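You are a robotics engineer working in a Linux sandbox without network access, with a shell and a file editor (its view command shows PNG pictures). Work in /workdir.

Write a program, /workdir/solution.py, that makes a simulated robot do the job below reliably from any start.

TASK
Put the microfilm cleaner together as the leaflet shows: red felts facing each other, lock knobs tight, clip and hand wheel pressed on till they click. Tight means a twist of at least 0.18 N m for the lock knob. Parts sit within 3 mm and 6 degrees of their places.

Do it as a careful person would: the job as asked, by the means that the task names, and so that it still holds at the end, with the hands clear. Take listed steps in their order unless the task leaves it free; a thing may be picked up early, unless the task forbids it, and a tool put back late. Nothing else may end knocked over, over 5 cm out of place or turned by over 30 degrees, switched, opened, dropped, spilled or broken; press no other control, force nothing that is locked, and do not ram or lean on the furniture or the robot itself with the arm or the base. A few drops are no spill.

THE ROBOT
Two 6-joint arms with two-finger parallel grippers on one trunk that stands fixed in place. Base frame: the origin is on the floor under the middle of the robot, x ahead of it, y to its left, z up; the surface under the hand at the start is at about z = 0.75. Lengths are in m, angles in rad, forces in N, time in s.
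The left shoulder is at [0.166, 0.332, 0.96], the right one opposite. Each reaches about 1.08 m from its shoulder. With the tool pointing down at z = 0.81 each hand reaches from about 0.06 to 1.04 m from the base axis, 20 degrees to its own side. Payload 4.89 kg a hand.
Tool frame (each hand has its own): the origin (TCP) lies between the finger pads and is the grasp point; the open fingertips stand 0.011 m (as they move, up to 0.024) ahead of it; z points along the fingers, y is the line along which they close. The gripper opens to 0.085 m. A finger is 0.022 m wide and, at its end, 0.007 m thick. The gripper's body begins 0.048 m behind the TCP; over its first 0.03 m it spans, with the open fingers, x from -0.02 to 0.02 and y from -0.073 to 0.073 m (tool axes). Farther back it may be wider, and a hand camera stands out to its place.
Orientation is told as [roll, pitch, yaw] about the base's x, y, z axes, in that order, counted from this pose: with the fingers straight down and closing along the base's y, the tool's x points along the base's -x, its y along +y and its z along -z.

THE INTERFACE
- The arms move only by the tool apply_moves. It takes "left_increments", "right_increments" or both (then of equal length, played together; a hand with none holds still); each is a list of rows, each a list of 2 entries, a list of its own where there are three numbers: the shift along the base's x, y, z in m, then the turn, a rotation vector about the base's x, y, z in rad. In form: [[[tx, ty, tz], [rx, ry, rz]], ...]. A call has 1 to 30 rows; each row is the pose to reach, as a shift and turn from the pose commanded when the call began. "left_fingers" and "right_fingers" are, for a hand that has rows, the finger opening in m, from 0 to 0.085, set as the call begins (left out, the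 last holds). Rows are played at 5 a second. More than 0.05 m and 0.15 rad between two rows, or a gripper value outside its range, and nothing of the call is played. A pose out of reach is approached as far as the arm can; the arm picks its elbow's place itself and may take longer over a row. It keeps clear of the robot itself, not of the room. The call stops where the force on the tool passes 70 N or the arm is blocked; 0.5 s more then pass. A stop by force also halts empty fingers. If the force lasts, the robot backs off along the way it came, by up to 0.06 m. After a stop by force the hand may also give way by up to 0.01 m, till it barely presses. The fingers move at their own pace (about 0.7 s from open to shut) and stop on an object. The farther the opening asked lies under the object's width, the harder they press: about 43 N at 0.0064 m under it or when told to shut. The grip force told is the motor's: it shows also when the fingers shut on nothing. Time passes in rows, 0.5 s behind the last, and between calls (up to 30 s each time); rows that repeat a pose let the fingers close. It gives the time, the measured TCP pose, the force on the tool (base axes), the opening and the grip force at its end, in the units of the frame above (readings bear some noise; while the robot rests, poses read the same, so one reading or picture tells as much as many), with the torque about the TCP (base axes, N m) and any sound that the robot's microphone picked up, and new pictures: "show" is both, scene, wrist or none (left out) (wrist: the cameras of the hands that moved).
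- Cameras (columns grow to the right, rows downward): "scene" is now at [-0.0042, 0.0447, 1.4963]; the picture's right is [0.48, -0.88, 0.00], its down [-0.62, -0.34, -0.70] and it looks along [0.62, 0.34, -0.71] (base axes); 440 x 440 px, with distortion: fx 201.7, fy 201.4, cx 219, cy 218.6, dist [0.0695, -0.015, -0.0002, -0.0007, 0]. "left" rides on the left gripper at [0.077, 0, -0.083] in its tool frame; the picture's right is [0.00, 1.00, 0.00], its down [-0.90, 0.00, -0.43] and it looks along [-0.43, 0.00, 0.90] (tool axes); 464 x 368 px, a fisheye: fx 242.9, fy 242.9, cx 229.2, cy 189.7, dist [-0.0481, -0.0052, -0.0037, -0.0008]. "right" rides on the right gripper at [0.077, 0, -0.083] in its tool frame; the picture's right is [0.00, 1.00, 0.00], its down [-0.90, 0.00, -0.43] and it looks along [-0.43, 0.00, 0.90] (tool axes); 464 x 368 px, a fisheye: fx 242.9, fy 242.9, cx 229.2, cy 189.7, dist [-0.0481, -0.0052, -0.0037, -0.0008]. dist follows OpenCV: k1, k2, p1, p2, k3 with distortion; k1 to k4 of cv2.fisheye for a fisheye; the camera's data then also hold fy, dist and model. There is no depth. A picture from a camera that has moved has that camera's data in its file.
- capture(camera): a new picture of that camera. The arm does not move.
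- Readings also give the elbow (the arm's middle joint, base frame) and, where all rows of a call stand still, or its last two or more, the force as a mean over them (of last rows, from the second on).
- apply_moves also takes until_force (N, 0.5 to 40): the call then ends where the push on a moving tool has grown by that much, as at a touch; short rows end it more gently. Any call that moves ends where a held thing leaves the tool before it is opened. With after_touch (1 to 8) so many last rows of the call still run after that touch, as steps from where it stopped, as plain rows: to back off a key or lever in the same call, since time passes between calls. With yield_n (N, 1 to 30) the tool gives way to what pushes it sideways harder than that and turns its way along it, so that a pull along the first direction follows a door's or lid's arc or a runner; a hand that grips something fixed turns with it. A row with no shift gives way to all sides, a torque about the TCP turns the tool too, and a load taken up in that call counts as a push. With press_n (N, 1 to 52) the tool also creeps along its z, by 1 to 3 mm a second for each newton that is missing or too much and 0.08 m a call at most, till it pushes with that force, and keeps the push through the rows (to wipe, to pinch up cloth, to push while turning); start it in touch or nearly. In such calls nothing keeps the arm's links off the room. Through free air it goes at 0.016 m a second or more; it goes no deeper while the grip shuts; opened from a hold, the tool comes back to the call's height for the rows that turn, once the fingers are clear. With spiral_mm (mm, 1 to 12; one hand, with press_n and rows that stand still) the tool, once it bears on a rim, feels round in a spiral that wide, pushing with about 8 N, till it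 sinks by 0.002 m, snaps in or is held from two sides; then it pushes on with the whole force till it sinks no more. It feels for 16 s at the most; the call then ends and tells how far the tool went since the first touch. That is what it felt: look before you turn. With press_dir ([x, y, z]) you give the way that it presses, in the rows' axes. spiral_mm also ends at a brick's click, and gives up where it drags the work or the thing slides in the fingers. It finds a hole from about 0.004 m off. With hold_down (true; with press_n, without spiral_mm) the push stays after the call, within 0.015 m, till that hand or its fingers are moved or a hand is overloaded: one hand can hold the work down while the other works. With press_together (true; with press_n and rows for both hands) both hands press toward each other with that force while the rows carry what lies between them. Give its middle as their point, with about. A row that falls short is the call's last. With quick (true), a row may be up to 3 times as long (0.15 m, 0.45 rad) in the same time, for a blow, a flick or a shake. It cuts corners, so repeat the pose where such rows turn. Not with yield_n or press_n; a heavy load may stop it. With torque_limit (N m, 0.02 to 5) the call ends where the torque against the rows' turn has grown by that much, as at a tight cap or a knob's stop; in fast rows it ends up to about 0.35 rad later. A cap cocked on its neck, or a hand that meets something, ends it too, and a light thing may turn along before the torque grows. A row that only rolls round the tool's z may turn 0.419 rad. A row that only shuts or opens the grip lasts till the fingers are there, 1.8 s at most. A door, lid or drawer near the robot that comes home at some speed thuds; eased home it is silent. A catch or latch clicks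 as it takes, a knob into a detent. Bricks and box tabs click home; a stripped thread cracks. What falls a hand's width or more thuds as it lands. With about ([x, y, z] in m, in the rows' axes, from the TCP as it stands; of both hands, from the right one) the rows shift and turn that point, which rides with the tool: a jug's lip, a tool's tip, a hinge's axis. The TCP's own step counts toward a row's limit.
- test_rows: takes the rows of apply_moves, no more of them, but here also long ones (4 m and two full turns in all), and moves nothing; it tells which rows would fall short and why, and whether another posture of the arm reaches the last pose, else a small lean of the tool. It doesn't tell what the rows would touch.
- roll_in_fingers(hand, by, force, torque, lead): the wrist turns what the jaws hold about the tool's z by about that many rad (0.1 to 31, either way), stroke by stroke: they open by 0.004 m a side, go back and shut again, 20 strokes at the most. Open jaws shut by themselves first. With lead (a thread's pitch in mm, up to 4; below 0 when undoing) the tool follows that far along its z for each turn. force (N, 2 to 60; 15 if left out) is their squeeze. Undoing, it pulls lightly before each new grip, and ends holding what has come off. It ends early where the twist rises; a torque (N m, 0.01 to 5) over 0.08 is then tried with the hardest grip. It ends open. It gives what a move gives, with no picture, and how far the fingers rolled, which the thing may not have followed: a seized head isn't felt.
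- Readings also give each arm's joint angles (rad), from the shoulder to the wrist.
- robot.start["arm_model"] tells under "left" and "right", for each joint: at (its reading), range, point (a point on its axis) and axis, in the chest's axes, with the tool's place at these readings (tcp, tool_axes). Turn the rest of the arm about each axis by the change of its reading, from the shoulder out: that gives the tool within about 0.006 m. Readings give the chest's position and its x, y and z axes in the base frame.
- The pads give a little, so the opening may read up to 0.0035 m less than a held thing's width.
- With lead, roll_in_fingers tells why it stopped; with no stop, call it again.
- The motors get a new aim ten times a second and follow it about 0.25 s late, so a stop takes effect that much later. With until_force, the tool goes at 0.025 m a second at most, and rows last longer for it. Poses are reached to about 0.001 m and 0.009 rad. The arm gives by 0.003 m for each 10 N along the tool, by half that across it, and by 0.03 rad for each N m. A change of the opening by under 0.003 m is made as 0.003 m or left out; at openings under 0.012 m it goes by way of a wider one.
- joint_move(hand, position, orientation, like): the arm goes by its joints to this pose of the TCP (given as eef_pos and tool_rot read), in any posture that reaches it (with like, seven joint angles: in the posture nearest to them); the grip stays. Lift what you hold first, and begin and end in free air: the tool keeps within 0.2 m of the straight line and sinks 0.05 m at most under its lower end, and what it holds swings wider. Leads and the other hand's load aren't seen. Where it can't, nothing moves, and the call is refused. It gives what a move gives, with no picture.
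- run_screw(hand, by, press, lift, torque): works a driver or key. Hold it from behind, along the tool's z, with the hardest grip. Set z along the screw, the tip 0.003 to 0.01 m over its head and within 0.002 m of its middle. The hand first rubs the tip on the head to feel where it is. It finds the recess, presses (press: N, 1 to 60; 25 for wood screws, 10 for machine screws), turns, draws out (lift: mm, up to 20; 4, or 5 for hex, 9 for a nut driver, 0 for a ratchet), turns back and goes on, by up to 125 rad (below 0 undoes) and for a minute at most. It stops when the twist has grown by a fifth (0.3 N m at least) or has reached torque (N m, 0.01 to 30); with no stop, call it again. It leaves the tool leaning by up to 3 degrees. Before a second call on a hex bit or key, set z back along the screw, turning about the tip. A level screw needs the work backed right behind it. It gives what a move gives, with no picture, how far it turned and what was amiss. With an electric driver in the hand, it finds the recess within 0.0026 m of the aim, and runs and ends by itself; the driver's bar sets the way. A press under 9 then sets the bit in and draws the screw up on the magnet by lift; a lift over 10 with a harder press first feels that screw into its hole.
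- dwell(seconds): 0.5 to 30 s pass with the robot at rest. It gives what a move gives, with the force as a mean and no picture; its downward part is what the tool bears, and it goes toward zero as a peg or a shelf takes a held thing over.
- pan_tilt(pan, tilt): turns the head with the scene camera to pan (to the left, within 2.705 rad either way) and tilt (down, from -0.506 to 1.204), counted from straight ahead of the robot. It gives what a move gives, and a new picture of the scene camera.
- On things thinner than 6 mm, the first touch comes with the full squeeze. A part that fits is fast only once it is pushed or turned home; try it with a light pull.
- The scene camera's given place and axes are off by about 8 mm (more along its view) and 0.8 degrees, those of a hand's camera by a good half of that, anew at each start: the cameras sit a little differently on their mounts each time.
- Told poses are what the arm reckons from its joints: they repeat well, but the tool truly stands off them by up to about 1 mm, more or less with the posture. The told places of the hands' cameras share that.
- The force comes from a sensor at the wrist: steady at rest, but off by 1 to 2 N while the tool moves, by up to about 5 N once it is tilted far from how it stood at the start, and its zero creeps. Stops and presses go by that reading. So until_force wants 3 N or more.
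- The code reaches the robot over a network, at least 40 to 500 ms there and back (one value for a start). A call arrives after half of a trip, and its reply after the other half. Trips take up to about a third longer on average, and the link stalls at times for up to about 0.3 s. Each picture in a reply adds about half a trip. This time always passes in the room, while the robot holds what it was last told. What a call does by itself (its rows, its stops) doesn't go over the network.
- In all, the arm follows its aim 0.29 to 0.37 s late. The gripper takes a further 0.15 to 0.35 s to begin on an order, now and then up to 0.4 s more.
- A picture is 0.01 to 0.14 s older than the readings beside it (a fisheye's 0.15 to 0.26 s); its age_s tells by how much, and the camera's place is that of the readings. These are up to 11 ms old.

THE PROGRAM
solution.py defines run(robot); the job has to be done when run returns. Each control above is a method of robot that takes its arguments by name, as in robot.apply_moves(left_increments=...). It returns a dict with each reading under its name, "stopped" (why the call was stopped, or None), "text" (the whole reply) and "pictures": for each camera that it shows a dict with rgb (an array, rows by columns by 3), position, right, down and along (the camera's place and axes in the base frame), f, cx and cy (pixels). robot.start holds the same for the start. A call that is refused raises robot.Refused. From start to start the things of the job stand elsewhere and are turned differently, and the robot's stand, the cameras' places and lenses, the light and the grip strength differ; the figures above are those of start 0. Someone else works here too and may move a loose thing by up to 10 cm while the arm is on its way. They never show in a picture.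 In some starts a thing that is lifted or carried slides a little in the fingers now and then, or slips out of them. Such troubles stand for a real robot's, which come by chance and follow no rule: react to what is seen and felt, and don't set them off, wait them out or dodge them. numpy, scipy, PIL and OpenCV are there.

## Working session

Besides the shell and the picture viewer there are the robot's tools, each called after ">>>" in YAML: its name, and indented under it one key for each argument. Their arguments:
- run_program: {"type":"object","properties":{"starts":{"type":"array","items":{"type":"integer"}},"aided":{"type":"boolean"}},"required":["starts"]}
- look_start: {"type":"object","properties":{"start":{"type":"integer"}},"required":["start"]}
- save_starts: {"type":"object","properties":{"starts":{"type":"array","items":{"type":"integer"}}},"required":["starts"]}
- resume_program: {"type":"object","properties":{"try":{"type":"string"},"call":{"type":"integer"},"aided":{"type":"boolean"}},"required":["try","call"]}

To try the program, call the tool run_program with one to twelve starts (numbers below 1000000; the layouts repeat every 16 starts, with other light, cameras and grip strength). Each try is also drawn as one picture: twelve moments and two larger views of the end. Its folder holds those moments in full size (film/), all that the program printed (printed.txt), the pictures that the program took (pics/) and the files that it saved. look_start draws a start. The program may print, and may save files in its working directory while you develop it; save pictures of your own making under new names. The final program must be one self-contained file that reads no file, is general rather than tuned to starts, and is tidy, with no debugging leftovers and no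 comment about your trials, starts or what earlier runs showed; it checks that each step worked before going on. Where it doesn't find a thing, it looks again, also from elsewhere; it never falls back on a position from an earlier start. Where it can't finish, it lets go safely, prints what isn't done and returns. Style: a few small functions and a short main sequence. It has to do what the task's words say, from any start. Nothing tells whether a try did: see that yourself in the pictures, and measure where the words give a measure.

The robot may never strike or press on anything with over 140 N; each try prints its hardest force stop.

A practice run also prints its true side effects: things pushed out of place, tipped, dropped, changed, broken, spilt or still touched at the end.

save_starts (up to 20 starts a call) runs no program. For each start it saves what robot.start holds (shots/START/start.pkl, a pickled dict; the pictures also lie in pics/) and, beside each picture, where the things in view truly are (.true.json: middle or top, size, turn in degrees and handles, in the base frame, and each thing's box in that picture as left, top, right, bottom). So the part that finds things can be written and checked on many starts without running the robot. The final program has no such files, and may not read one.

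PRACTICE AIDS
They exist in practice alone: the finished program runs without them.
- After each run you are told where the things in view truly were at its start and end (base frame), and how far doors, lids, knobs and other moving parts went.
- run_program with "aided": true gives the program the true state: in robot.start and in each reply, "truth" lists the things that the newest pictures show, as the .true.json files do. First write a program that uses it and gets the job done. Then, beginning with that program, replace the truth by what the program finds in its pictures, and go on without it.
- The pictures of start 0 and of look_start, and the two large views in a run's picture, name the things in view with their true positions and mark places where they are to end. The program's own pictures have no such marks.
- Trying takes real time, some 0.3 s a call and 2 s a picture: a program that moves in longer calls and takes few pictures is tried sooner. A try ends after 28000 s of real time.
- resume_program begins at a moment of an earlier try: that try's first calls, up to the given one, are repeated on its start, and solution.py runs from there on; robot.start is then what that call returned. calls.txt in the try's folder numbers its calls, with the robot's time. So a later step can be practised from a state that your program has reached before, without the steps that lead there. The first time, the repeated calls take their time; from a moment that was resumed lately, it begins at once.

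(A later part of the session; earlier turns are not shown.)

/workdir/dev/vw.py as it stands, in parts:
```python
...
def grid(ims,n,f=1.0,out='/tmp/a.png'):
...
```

View /tmp/a.png

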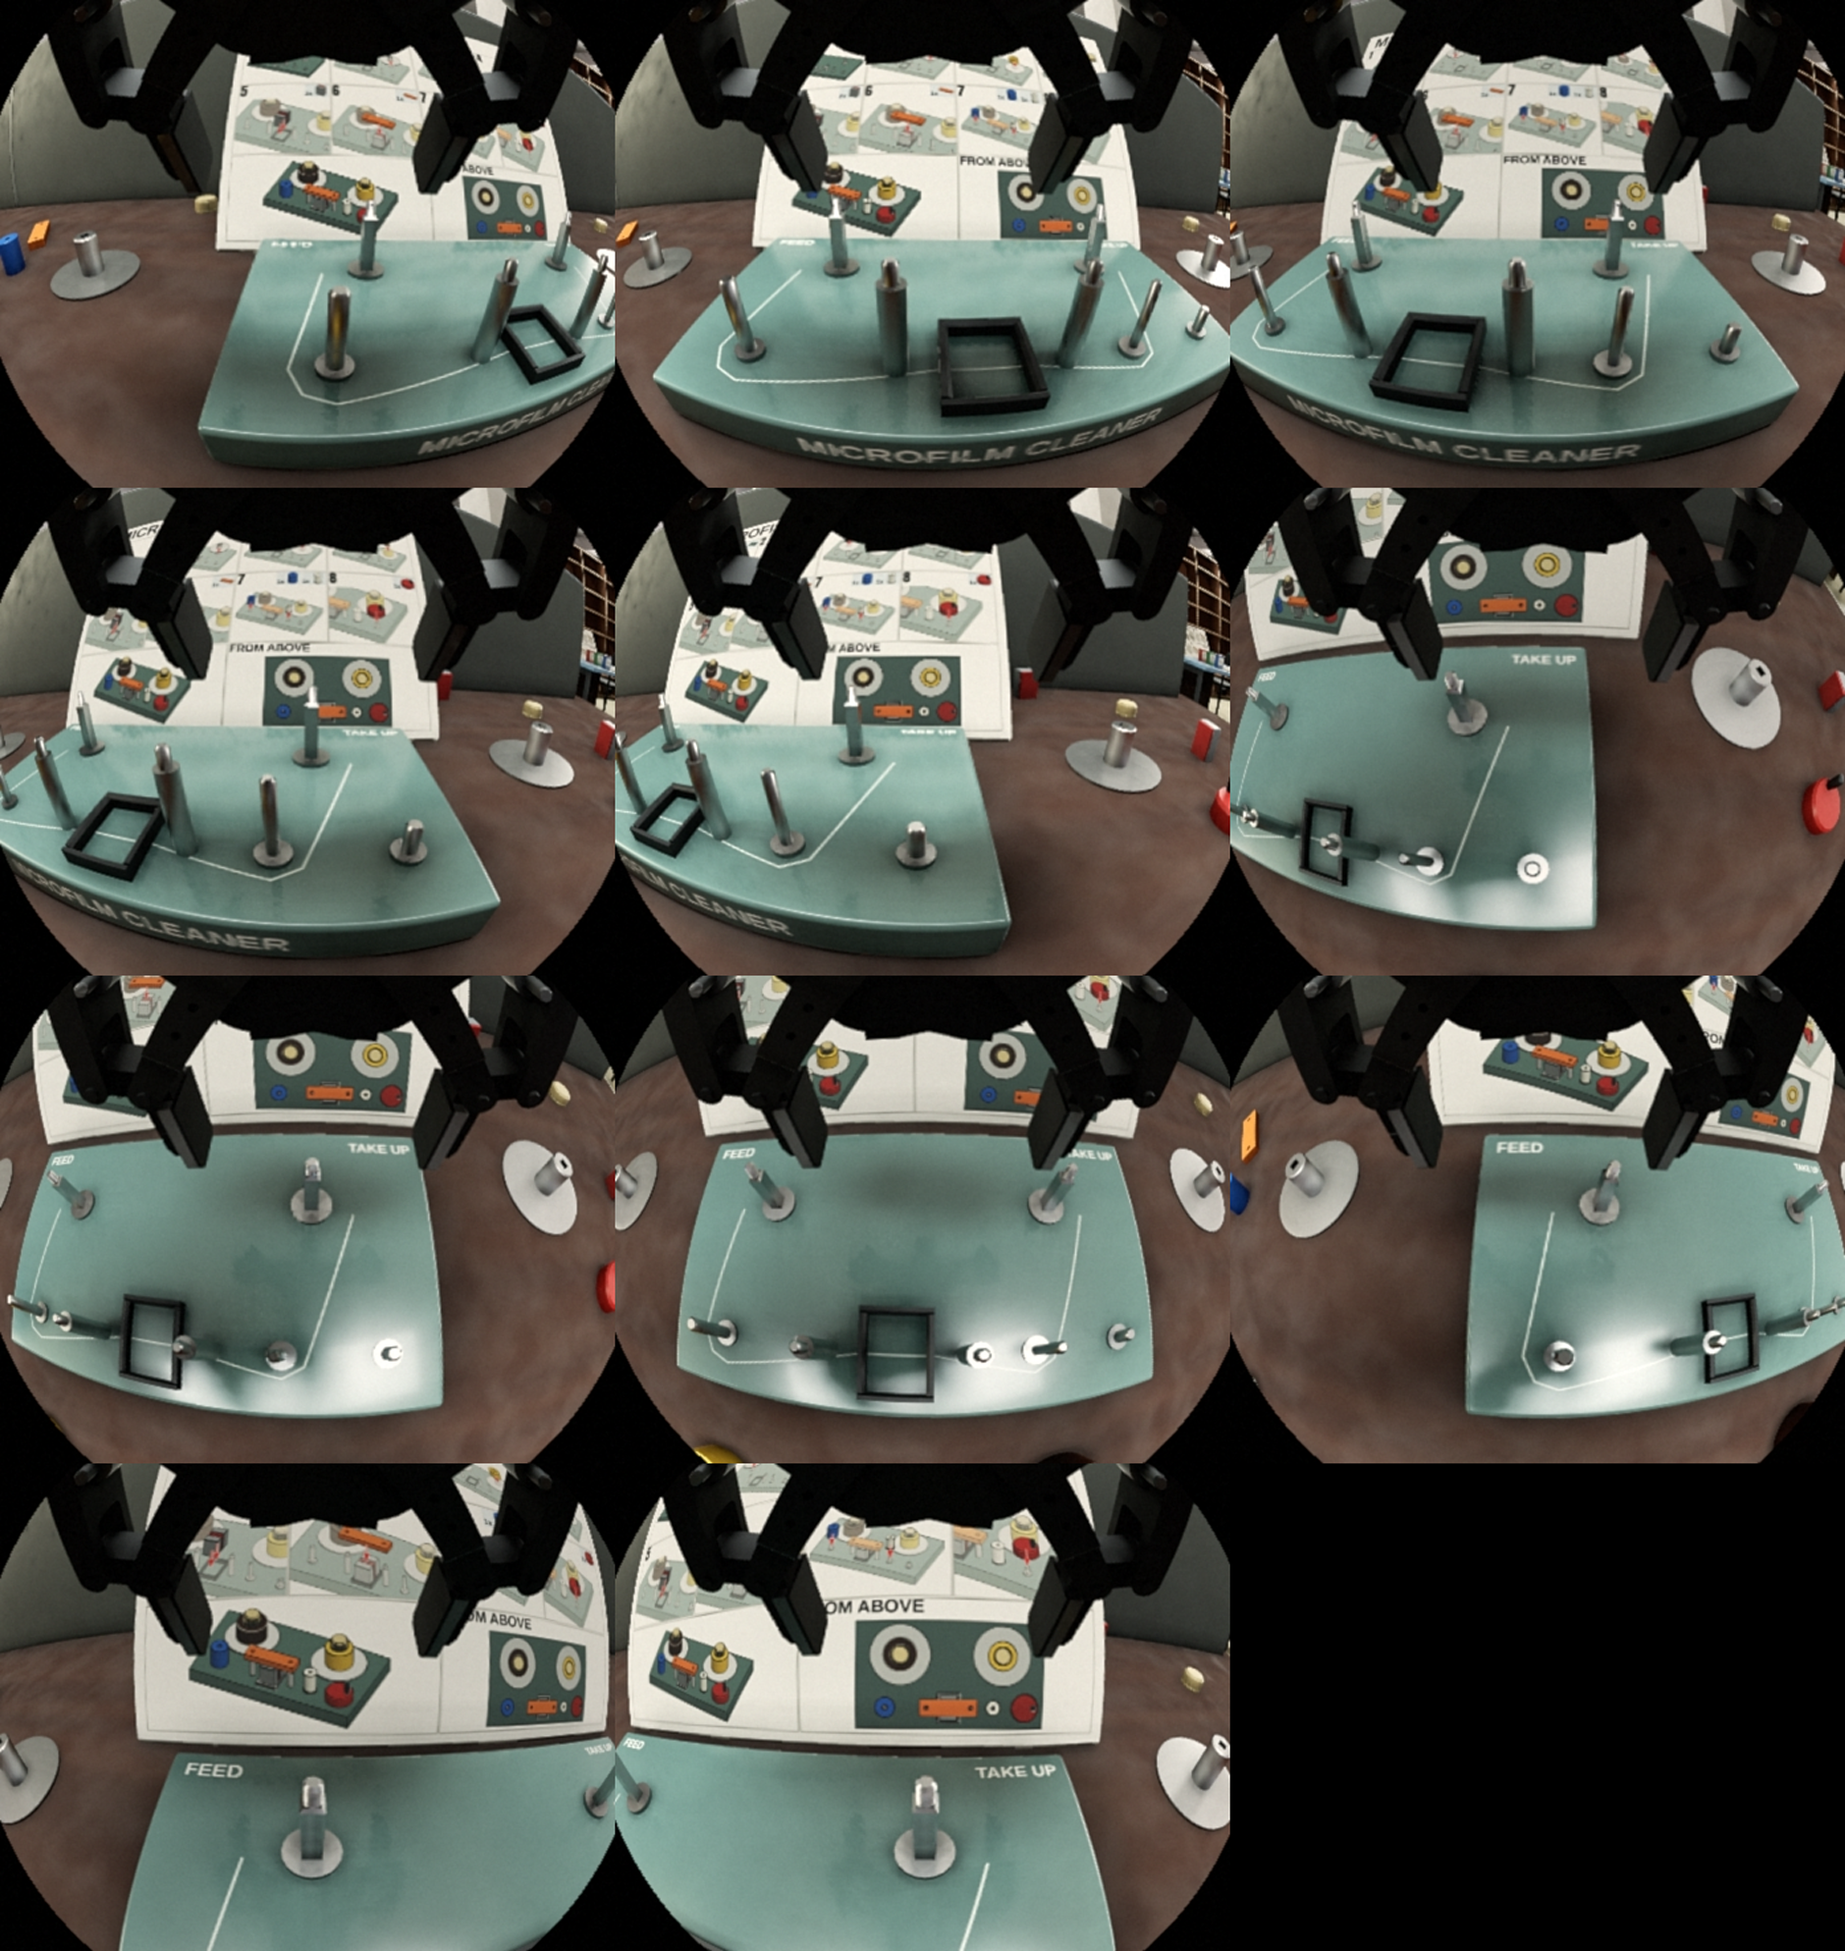

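View /tmp/b.png

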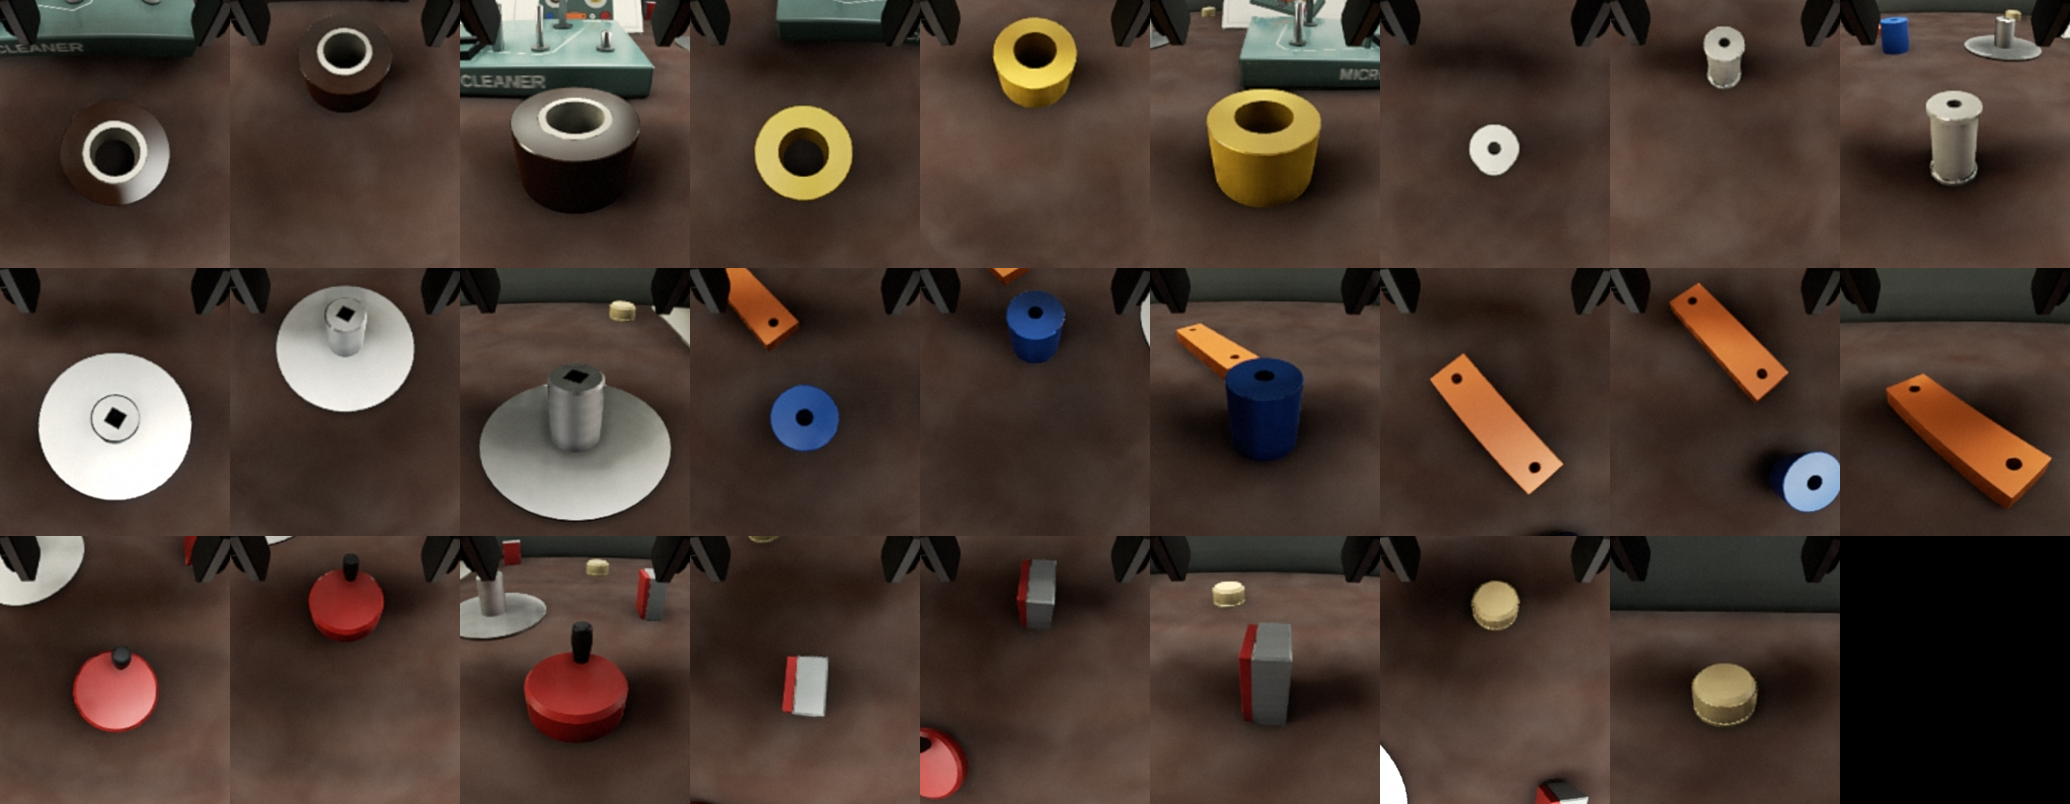

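```bash
cd /workdir; cat > dev/cam.py <<'E'
import numpy as np, cv2, pickle
from scipy.spatial.transform import Rotation as Rot
from scipy.ndimage import map_coordinates, gaussian_filter
from scipy.optimize import least_squares
class View:
    def __init__(s,pic,corr=np.zeros(6)):
        s.pic=pic; s.rgb=pic['rgb']
        A=np.array([pic['right'],pic['down'],pic['along']]).T
        u,_,v=np.linalg.svd(A); s.A0=u@v; s.p0=np.array(pic['position'])
        s.f=np.array([pic['f'],pic['fy']]); s.c=np.array([pic['cx'],pic['cy']]); s.k=pic['dist']
        s.set(corr)
    def set(s,c):
        s.p=s.p0+s.A0@c[:3]; s.A=s.A0@Rot.from_rotvec(c[3:6]).as_matrix(); return s
    def proj(s,P):
        q=(np.asarray(P)-s.p)@s.A
        r=np.hypot(q[...,0],q[...,1])+1e-12; t=np.arctan2(r,q[...,2]); t2=t*t;k=s.k
        td=t*(1+t2*(k[0]+t2*(k[1]+t2*(k[2]+t2*k[3]))))
        return q[...,:2]*(td/r)[...,None]*s.f+s.c
    def ray(s,uv):
        m=(np.asarray(uv,float)-s.c)/s.f; td=np.linalg.norm(m,axis=-1)+1e-12; t=td.copy();k=s.k
        for _ in range(12):
            t2=t*t; t=td/(1+t2*(k[0]+t2*(k[1]+t2*(k[2]+t2*k[3]))))
        d=np.concatenate([m*(np.sin(t)/td)[...,None],np.cos(t)[...,None]],-1)
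        return d@s.A.T
    def onplane(s,uv,z):
        d=s.ray(uv); return s.p+d*((z-s.p[2])/d[...,2])[...,None]
    def warp(s,P,interp=cv2.INTER_CUBIC):
        uv=s.proj(P).astype(np.float32); return cv2.remap(s.rgb,uv[...,0],uv[...,1],interp)
    def ortho(s,cx,cy,z,hx,hy,res):
        xs=cx+hx-np.arange(int(round(2*hx/res))+1)*res; ys=cy+hy-np.arange(int(round(2*hy/res))+1)*res
        X,Y=np.meshgrid(xs,ys,indexing='ij')
        return s.warp(np.stack([X,Y,X*0+z],-1))
def load(run):
    return [(t,View(o['pictures'][c]),o) for t,c,o in pickle.load(open(f'/workdir/runs/{run}/shots.pkl','rb'))]
E
cat > /tmp/t.py <<'E'
import sys; sys.path.insert(0,'/workdir/dev')
from cam import *; from vw import *
S=load('004_start3')
V=[v for t,v,o in S if t=='cal']
grid([v.ortho(0.61,0.4,0.772,0.11,0.18,0.0006) for v in V],3)
E
python3 /tmp/t.py
```

```text
(no output)
```

View /tmp/a.png

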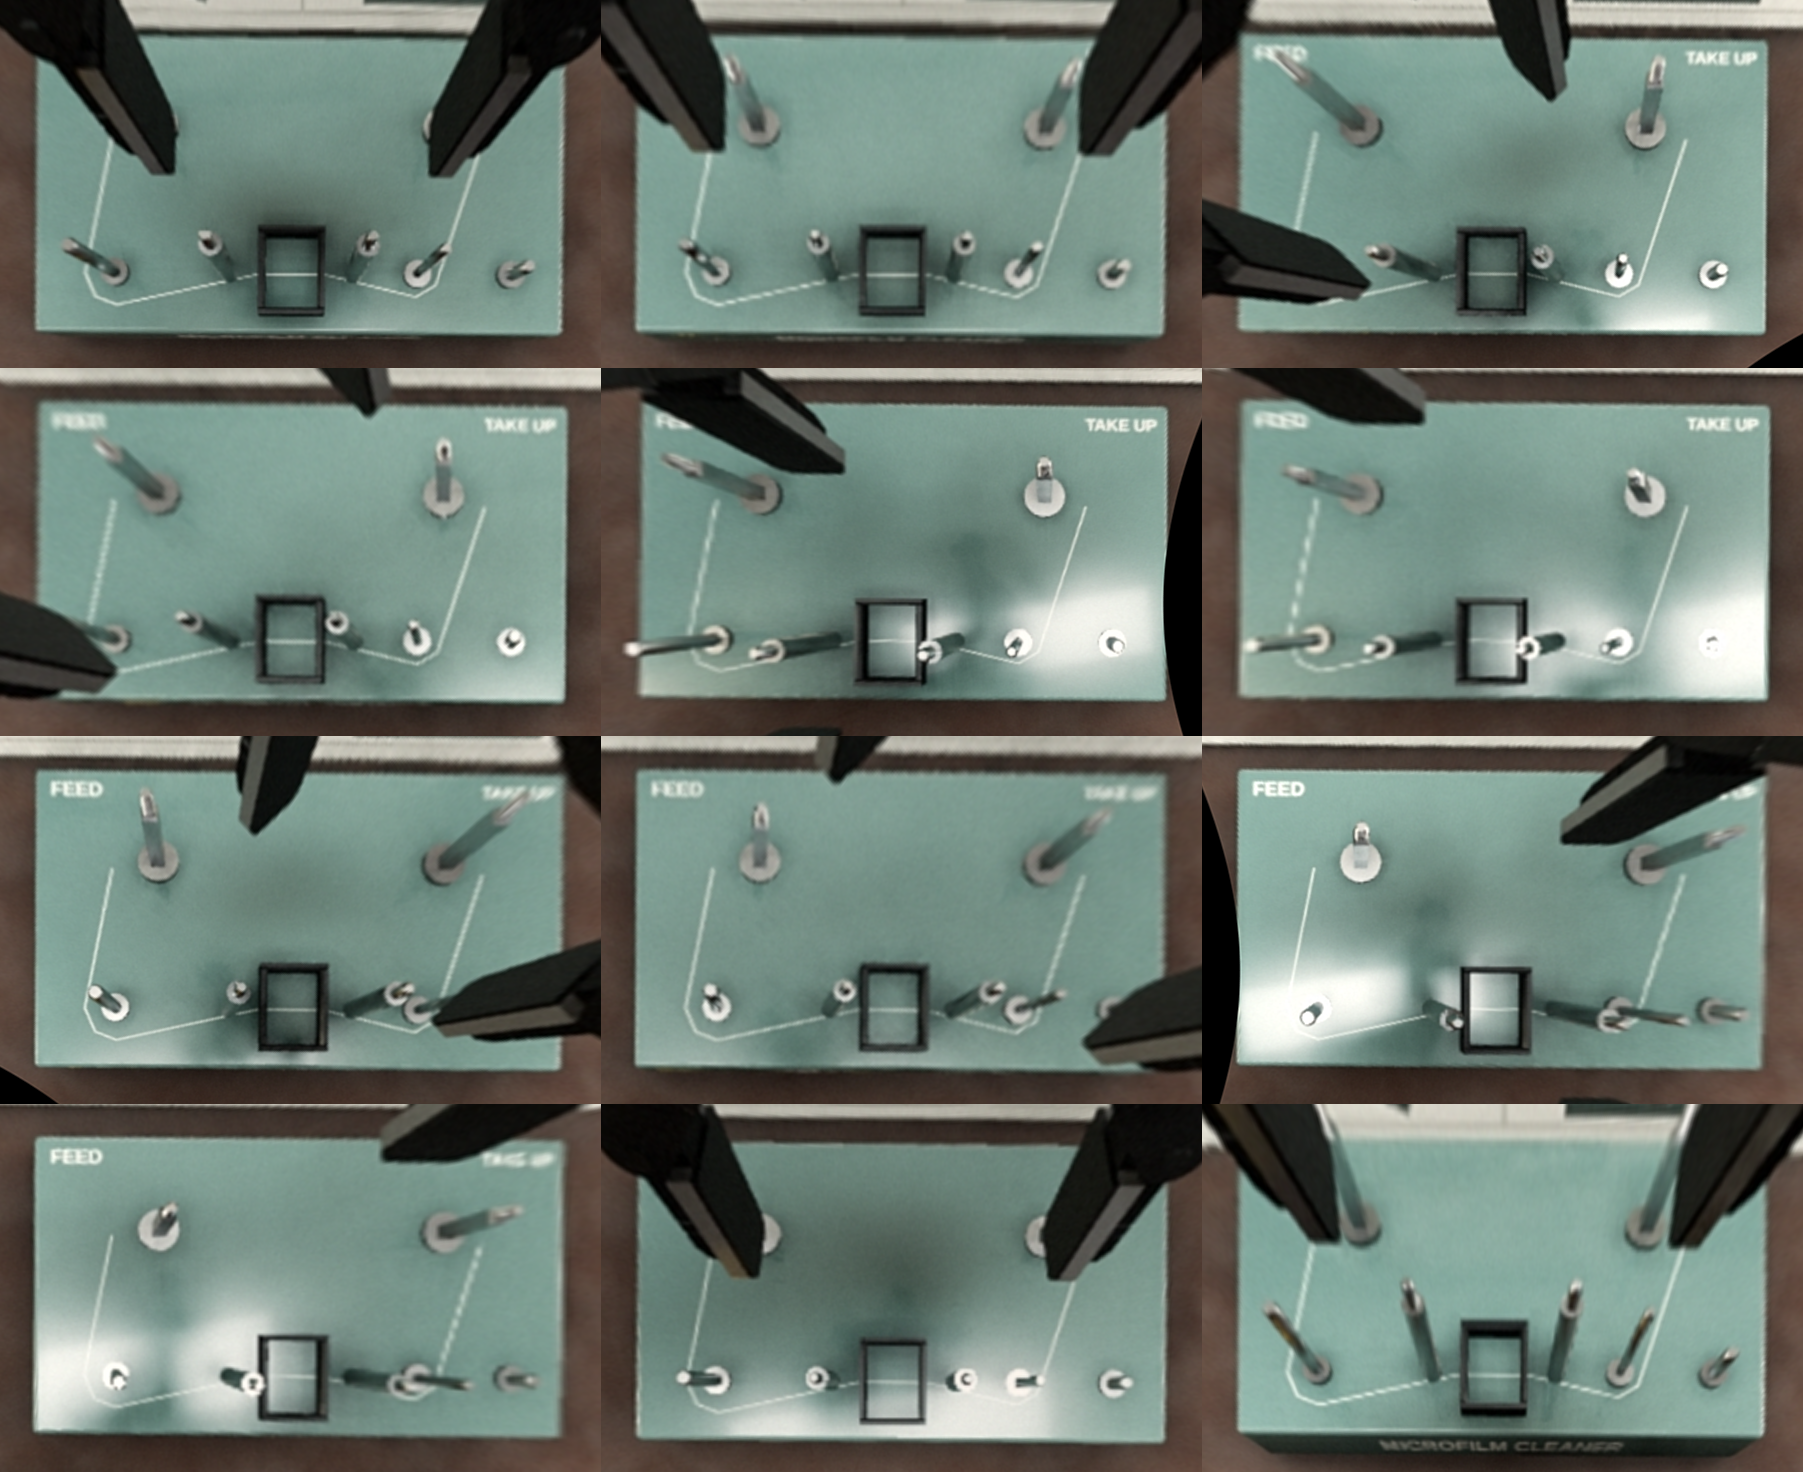

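```bash
cd /workdir; cat > dev/cal0.py <<'E'
import sys; sys.path.insert(0,'/workdir/dev')
from cam import *; from vw import *
np.set_printoptions(precision=2,suppress=True,linewidth=150)
S=load('004_start3'); S3=load('003_start3')
V=[v for t,v,o in S if t in('cal','dside','dtop','spin')]+[v for t,v,o in S3 if t=='deck']
PL=np.array([[31,113],[-54,129],[-68,123],[-72.5,109],[-54.5,25],[-54.5,-18],[-68,-69],[-61,-83],[26,-110]])*1e-3
C=np.array([0.61,0.4,0.772])
def pts(PL,z):
    P=[];T=[]
    for a,b,n in zip(PL[:-1],PL[1:],[24,4,4,24,12,14,4,24]):
        t=np.linspace(0.15,0.85,n)[:,None] if n<5 else np.linspace(0.04,0.96,n)[:,None]
        P.append(a+(b-a)*t); T.append(np.tile((b-a)/np.linalg.norm(b-a),(n,1)))
    P=np.vstack(P);T=np.vstack(T)
    return C+np.c_[P,np.full(len(P),z)],np.c_[T,np.zeros(len(P))]
def measure(v,P,T,W):
    g=v.rgb[...,0].astype(float)
    uv=v.proj(P); t=v.proj(P+T*1e-3)-uv; t/=np.linalg.norm(t,axis=1)[:,None]; n=np.c_[-t[:,1],t[:,0]]
    s=np.arange(-W-4,W+4.01,0.25)
    Q=uv[:,None,None]+n[:,None,None]*s[None,:,None,None]+t[:,None,None]*np.arange(-2,2.1)[None,None,:,None]
    pr=map_coordinates(g,[Q[...,1],Q[...,0]],order=3,mode='nearest').mean(2)
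    from scipy.ndimage import gaussian_filter1d
    pr=gaussian_filter1d(pr,2.4,axis=1)
    r=pr[:,16:-16]-(pr[:,6:-26]+pr[:,26:-6])/2
    r2=pr[:,16:-16]-np.maximum(pr[:,6:-26],pr[:,26:-6])
    i=np.clip(r.argmax(1),1,r.shape[1]-2); a=np.arange(len(P))
    d=0.5*(r[a,i-1]-r[a,i+1])/(r[a,i-1]-2*r[a,i]+r[a,i+1]-1e-9)
    off=s[16:-16][i]+np.clip(d,-1,1)*0.25
    ok=(r2[a,i]>10)&(r2[a,i]>0.7*r[a,i])&(abs(off)<W-0.3)&(uv>4).all(1)&(uv<[460,364]).all(1)
    return ok,uv+n*off[:,None],n
x=np.r_[np.zeros(7),PL.ravel()]
for W in (5,3,2,1.5,1.5):
    P,T=pts(x[7:].reshape(-1,2),x[6])
    M=[measure(v.set(x[:6]),P,T,W) for v in V]
    def res(x,split=False):
        P,T=pts(x[7:].reshape(-1,2),x[6])
        r=[((v.set(x[:6]).proj(P[ok])-m[ok])*n[ok]).sum(1) for v,(ok,m,n) in zip(V,M)]
        if split: return r
        return np.concatenate(r+[(x[7:]-PL.ravel())*20])
    o=least_squares(res,x,loss='soft_l1',f_scale=0.15,x_scale=1e-3); x=o.x
    print(W,len(o.fun),np.median(abs(o.fun)),x[:7]*1e3)
print(x[7:].reshape(-1,2)*1e3)
print([ (len(r),round(float(np.median(abs(r))),2)) for r in res(x,True)])
np.save('/workdir/dev/cal3.npy',x)
E
python3 dev/cal0.py
```

```text
5 2428 0.09624589109772266 [-0.06  4.11 -7.76 -0.23  0.29 -8.18  7.72]
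3 2716 0.10261754056768477 [-0.09  4.3  -8.1  -0.23  0.4  -8.    8.1 ]
2 2687 0.10519473992891172 [-0.06  4.31 -8.12 -0.19  0.29 -8.06  8.09]
1.5 2699 0.10380527230040885 [-0.09  4.31 -8.1  -0.21  0.4  -8.04  8.1 ]
1.5 2680 0.10481050363301647 [-0.06  4.31 -8.12 -0.2   0.29 -8.06  8.09]
[[  26.78  113.9 ]
 [ -53.5   129.24]
 [ -67.68  122.97]
 [ -72.61  110.12]
 [ -53.61   24.94]
 [ -53.64  -15.09]
 [ -66.55  -70.01]
 [ -59.49  -81.85]
 [  11.11 -104.55]]
[(97, 0.07), (97, 0.06), (79, 0.12), (93, 0.08), (81, 0.08), (78, 0.08), (93, 0.06), (91, 0.06), (64, 0.13), (63, 0.08), (57, 0.19), (98, 0.2), (67, 0.2), (91, 0.29), (95, 0.1), (77, 0.17), (60, 0.16), (76, 0.2), (81, 0.07), (80, 0.23), (69, 0.07), (11, 0.31), (1, 0.22), (93, 0.13), (82, 0.07), (99, 0.08), (96, 0.07), (66, 0.06), (95, 0.21), (85, 0.09), (87, 0.06), (97, 0.08), (83, 0.08), (80, 0.19)]
```

```bash
cd /workdir; cat > dev/meas.py <<'E'
import sys; sys.path.insert(0,'/workdir/dev')
from cam import *; from vw import *
x=np.load('/workdir/dev/cal3.npy')
S=load('004_start3'); S3=load('003_start3')
for t,v,o in S+S3: v.set(x[:6])
def G(tag): return [v for t,v,o in S+S3 if t==tag]
def plane(v,O,e1,e2,r1,r2,res=0.1,step=5,gam=0.7):
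    """r1,r2 ranges in mm; e1 right, e2 up"""
    a=np.arange(r1[0],r1[1]+1e-6,res); b=np.arange(r2[1],r2[0]-1e-6,-res)
    A,B=np.meshgrid(a,b)
    P=np.array(O)+(A[...,None]*np.array(e1)+B[...,None]*np.array(e2))*1e-3
    vs=v if isinstance(v,list) else [v]
    im=np.median([w.warp(P) for w in vs],0)
    im=np.ascontiguousarray((255*(im/255.)**gam).astype(np.uint8)); ov=im.copy()
    for k in range(int(np.ceil(r1[0]/step))*step,int(r1[1])+1,step):
        c=int(round((k-r1[0])/res)); cv2.line(ov,(c,0),(c,len(b)),(255,0,255),1); cv2.putText(im,str(k),(c+1,10),0,0.35,(255,255,0),1)
    for k in range(int(np.ceil(r2[0]/step))*step,int(r2[1])+1,step):
        c=int(round((r2[1]-k)/res)); cv2.line(ov,(0,c),(len(a),c),(255,0,255),1); cv2.putText(im,str(k),(0,c-1),0,0.35,(255,255,0),1)
    return cv2.addWeighted(im,0.75,ov,0.25,0)
def side(v,xy,r1,r2,z0=0.78,**k):
    d=np.array(xy)-v.p[:2]; d/=np.linalg.norm(d)
    return plane(v,[*xy,z0],[d[1],-d[0],0],[0,0,1],r1,r2,**k)
def top(v,xy,z,r1,r2=None,**k): return plane(v,[*xy,z],[0,-1,0],[1,0,0],r1,r2 or r1,**k)
E
cat > /tmp/t.py <<'E'
from meas import *
C=np.array([0.6104,0.4])
D=G('dside'); SP=G('spin'); DT=G('dtop')
F=dict(dust=(-54,110),p1=(-54,42),p2=(-54,-32),guide=(-54,-70),wheel=(-54,-128))
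ims=[side(v,C+np.array(f)*1e-3,(-16,16),(-12,62)) for v,f in zip(D,F.values())]
ims+=[side(v,C+np.array(f)*1e-3,(-16,16),(-12,62)) for v,f in zip([D[0],D[3]],[(33,85),(33,-85)])]
ims+=[side(v,C+np.array(f)*1e-3,(-16,16),(-12,62)) for v,f in zip(SP,[(33,85),(33,-85)])]
grid(ims,5)
A=G('cal')+G('deck')+DT
ims=[top(A,C+np.array(f)*1e-3,z,(-16,16)) for f,z in [((33,85),.783),((33,-85),.783),((-54,110),.783),((-54,-70),.783),((-54,-128),.783),((-54,42),.822),((-54,-32),.822)]]
ims.append(top(A,C+np.array((-54,5))*1e-3,0.788,(-32,32),res=0.2))
grid(ims,4,1.4,'/tmp/b.png')
E
PYTHONPATH=dev python3 /tmp/t.py
```

```text
Traceback (most recent call last):
  File "/tmp/t.py", line 1, in <module>
    from meas import *
  File "/workdir/dev/meas.py", line 2, in <module>
    from cam import *; from vw import *
    ^^^^^^^^^^^^^^^^^
  File "/workdir/dev/cam.py", line 1, in <module>
    import numpy as np, cv2, pickle
ModuleNotFoundError: No module named 'cv2'
```

View /tmp/a.png

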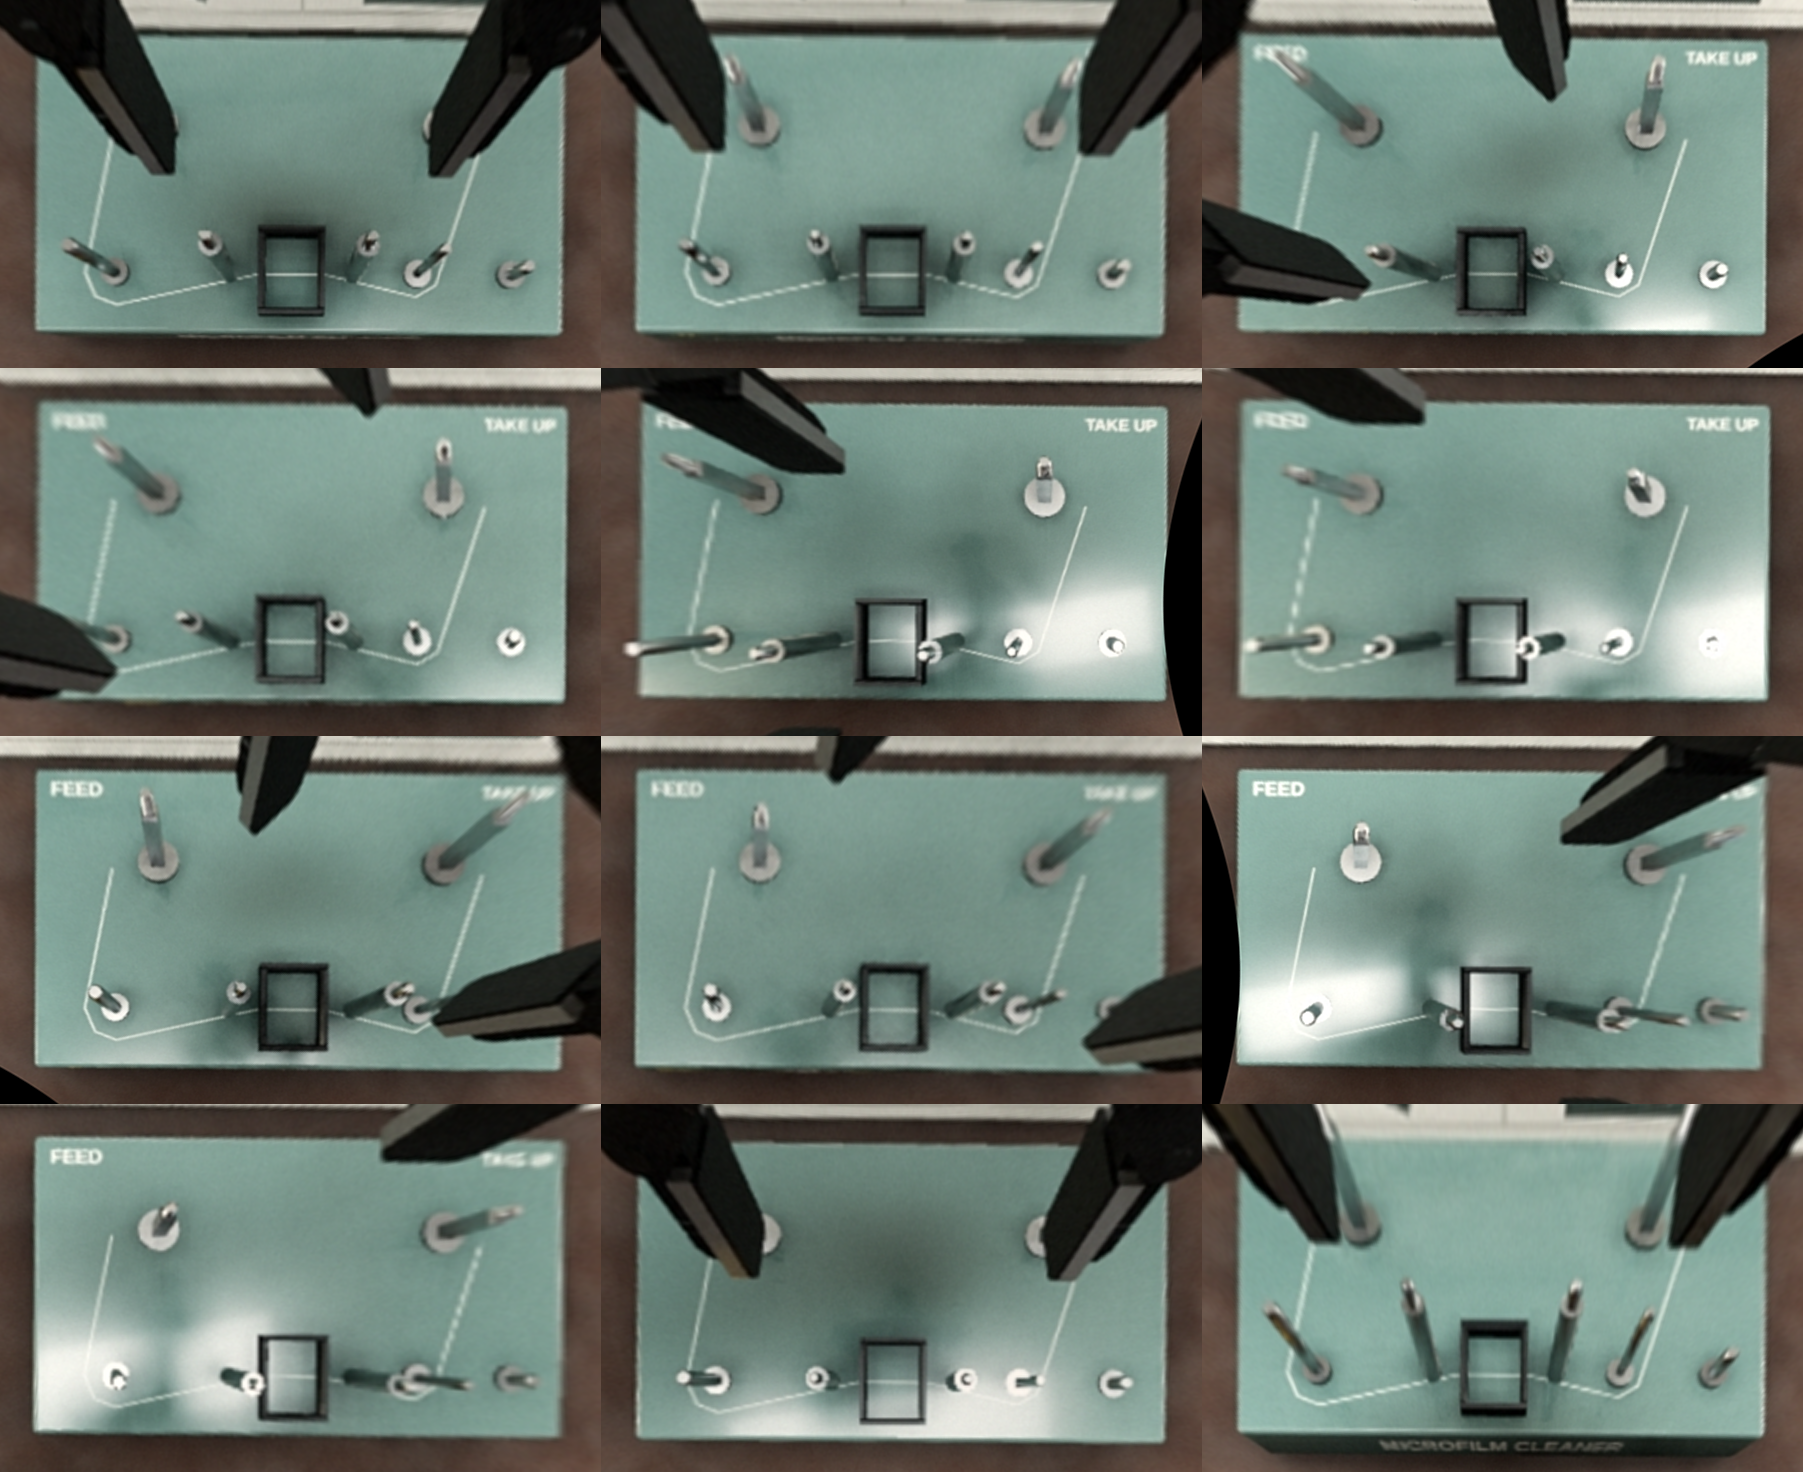

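View /tmp/b.png

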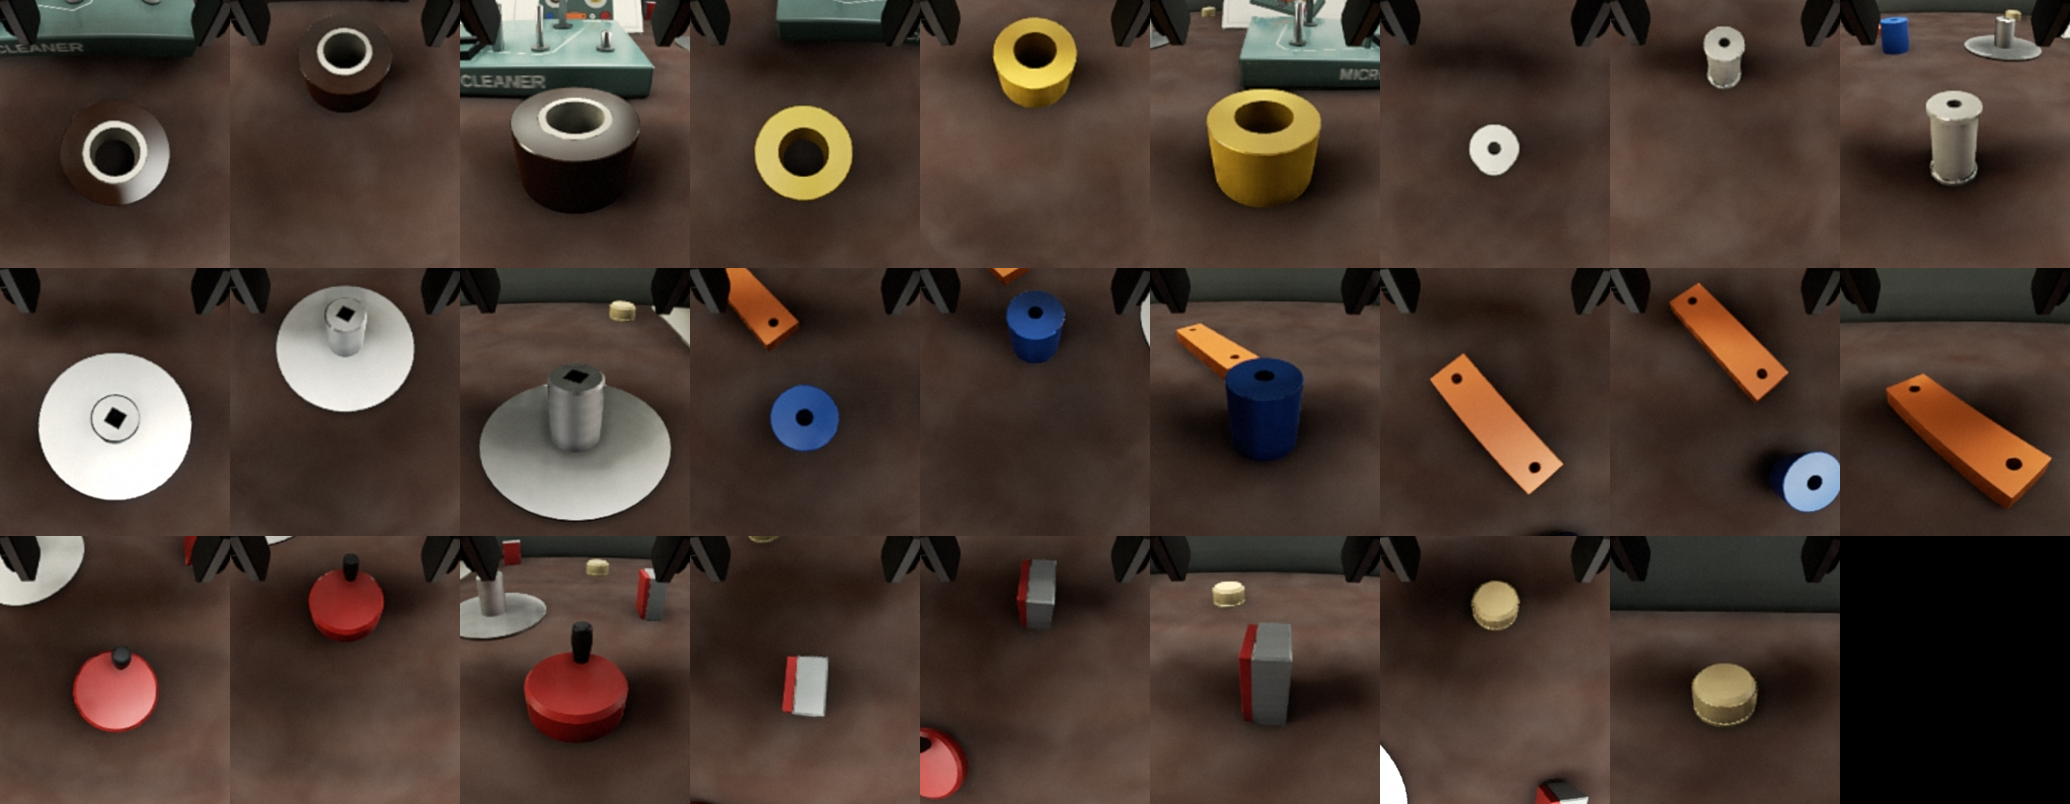

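```bash
cd /workdir; cp /tmp/t.py dev/t.py; python3 dev/t.py && echo ok
```

```text
ok
```

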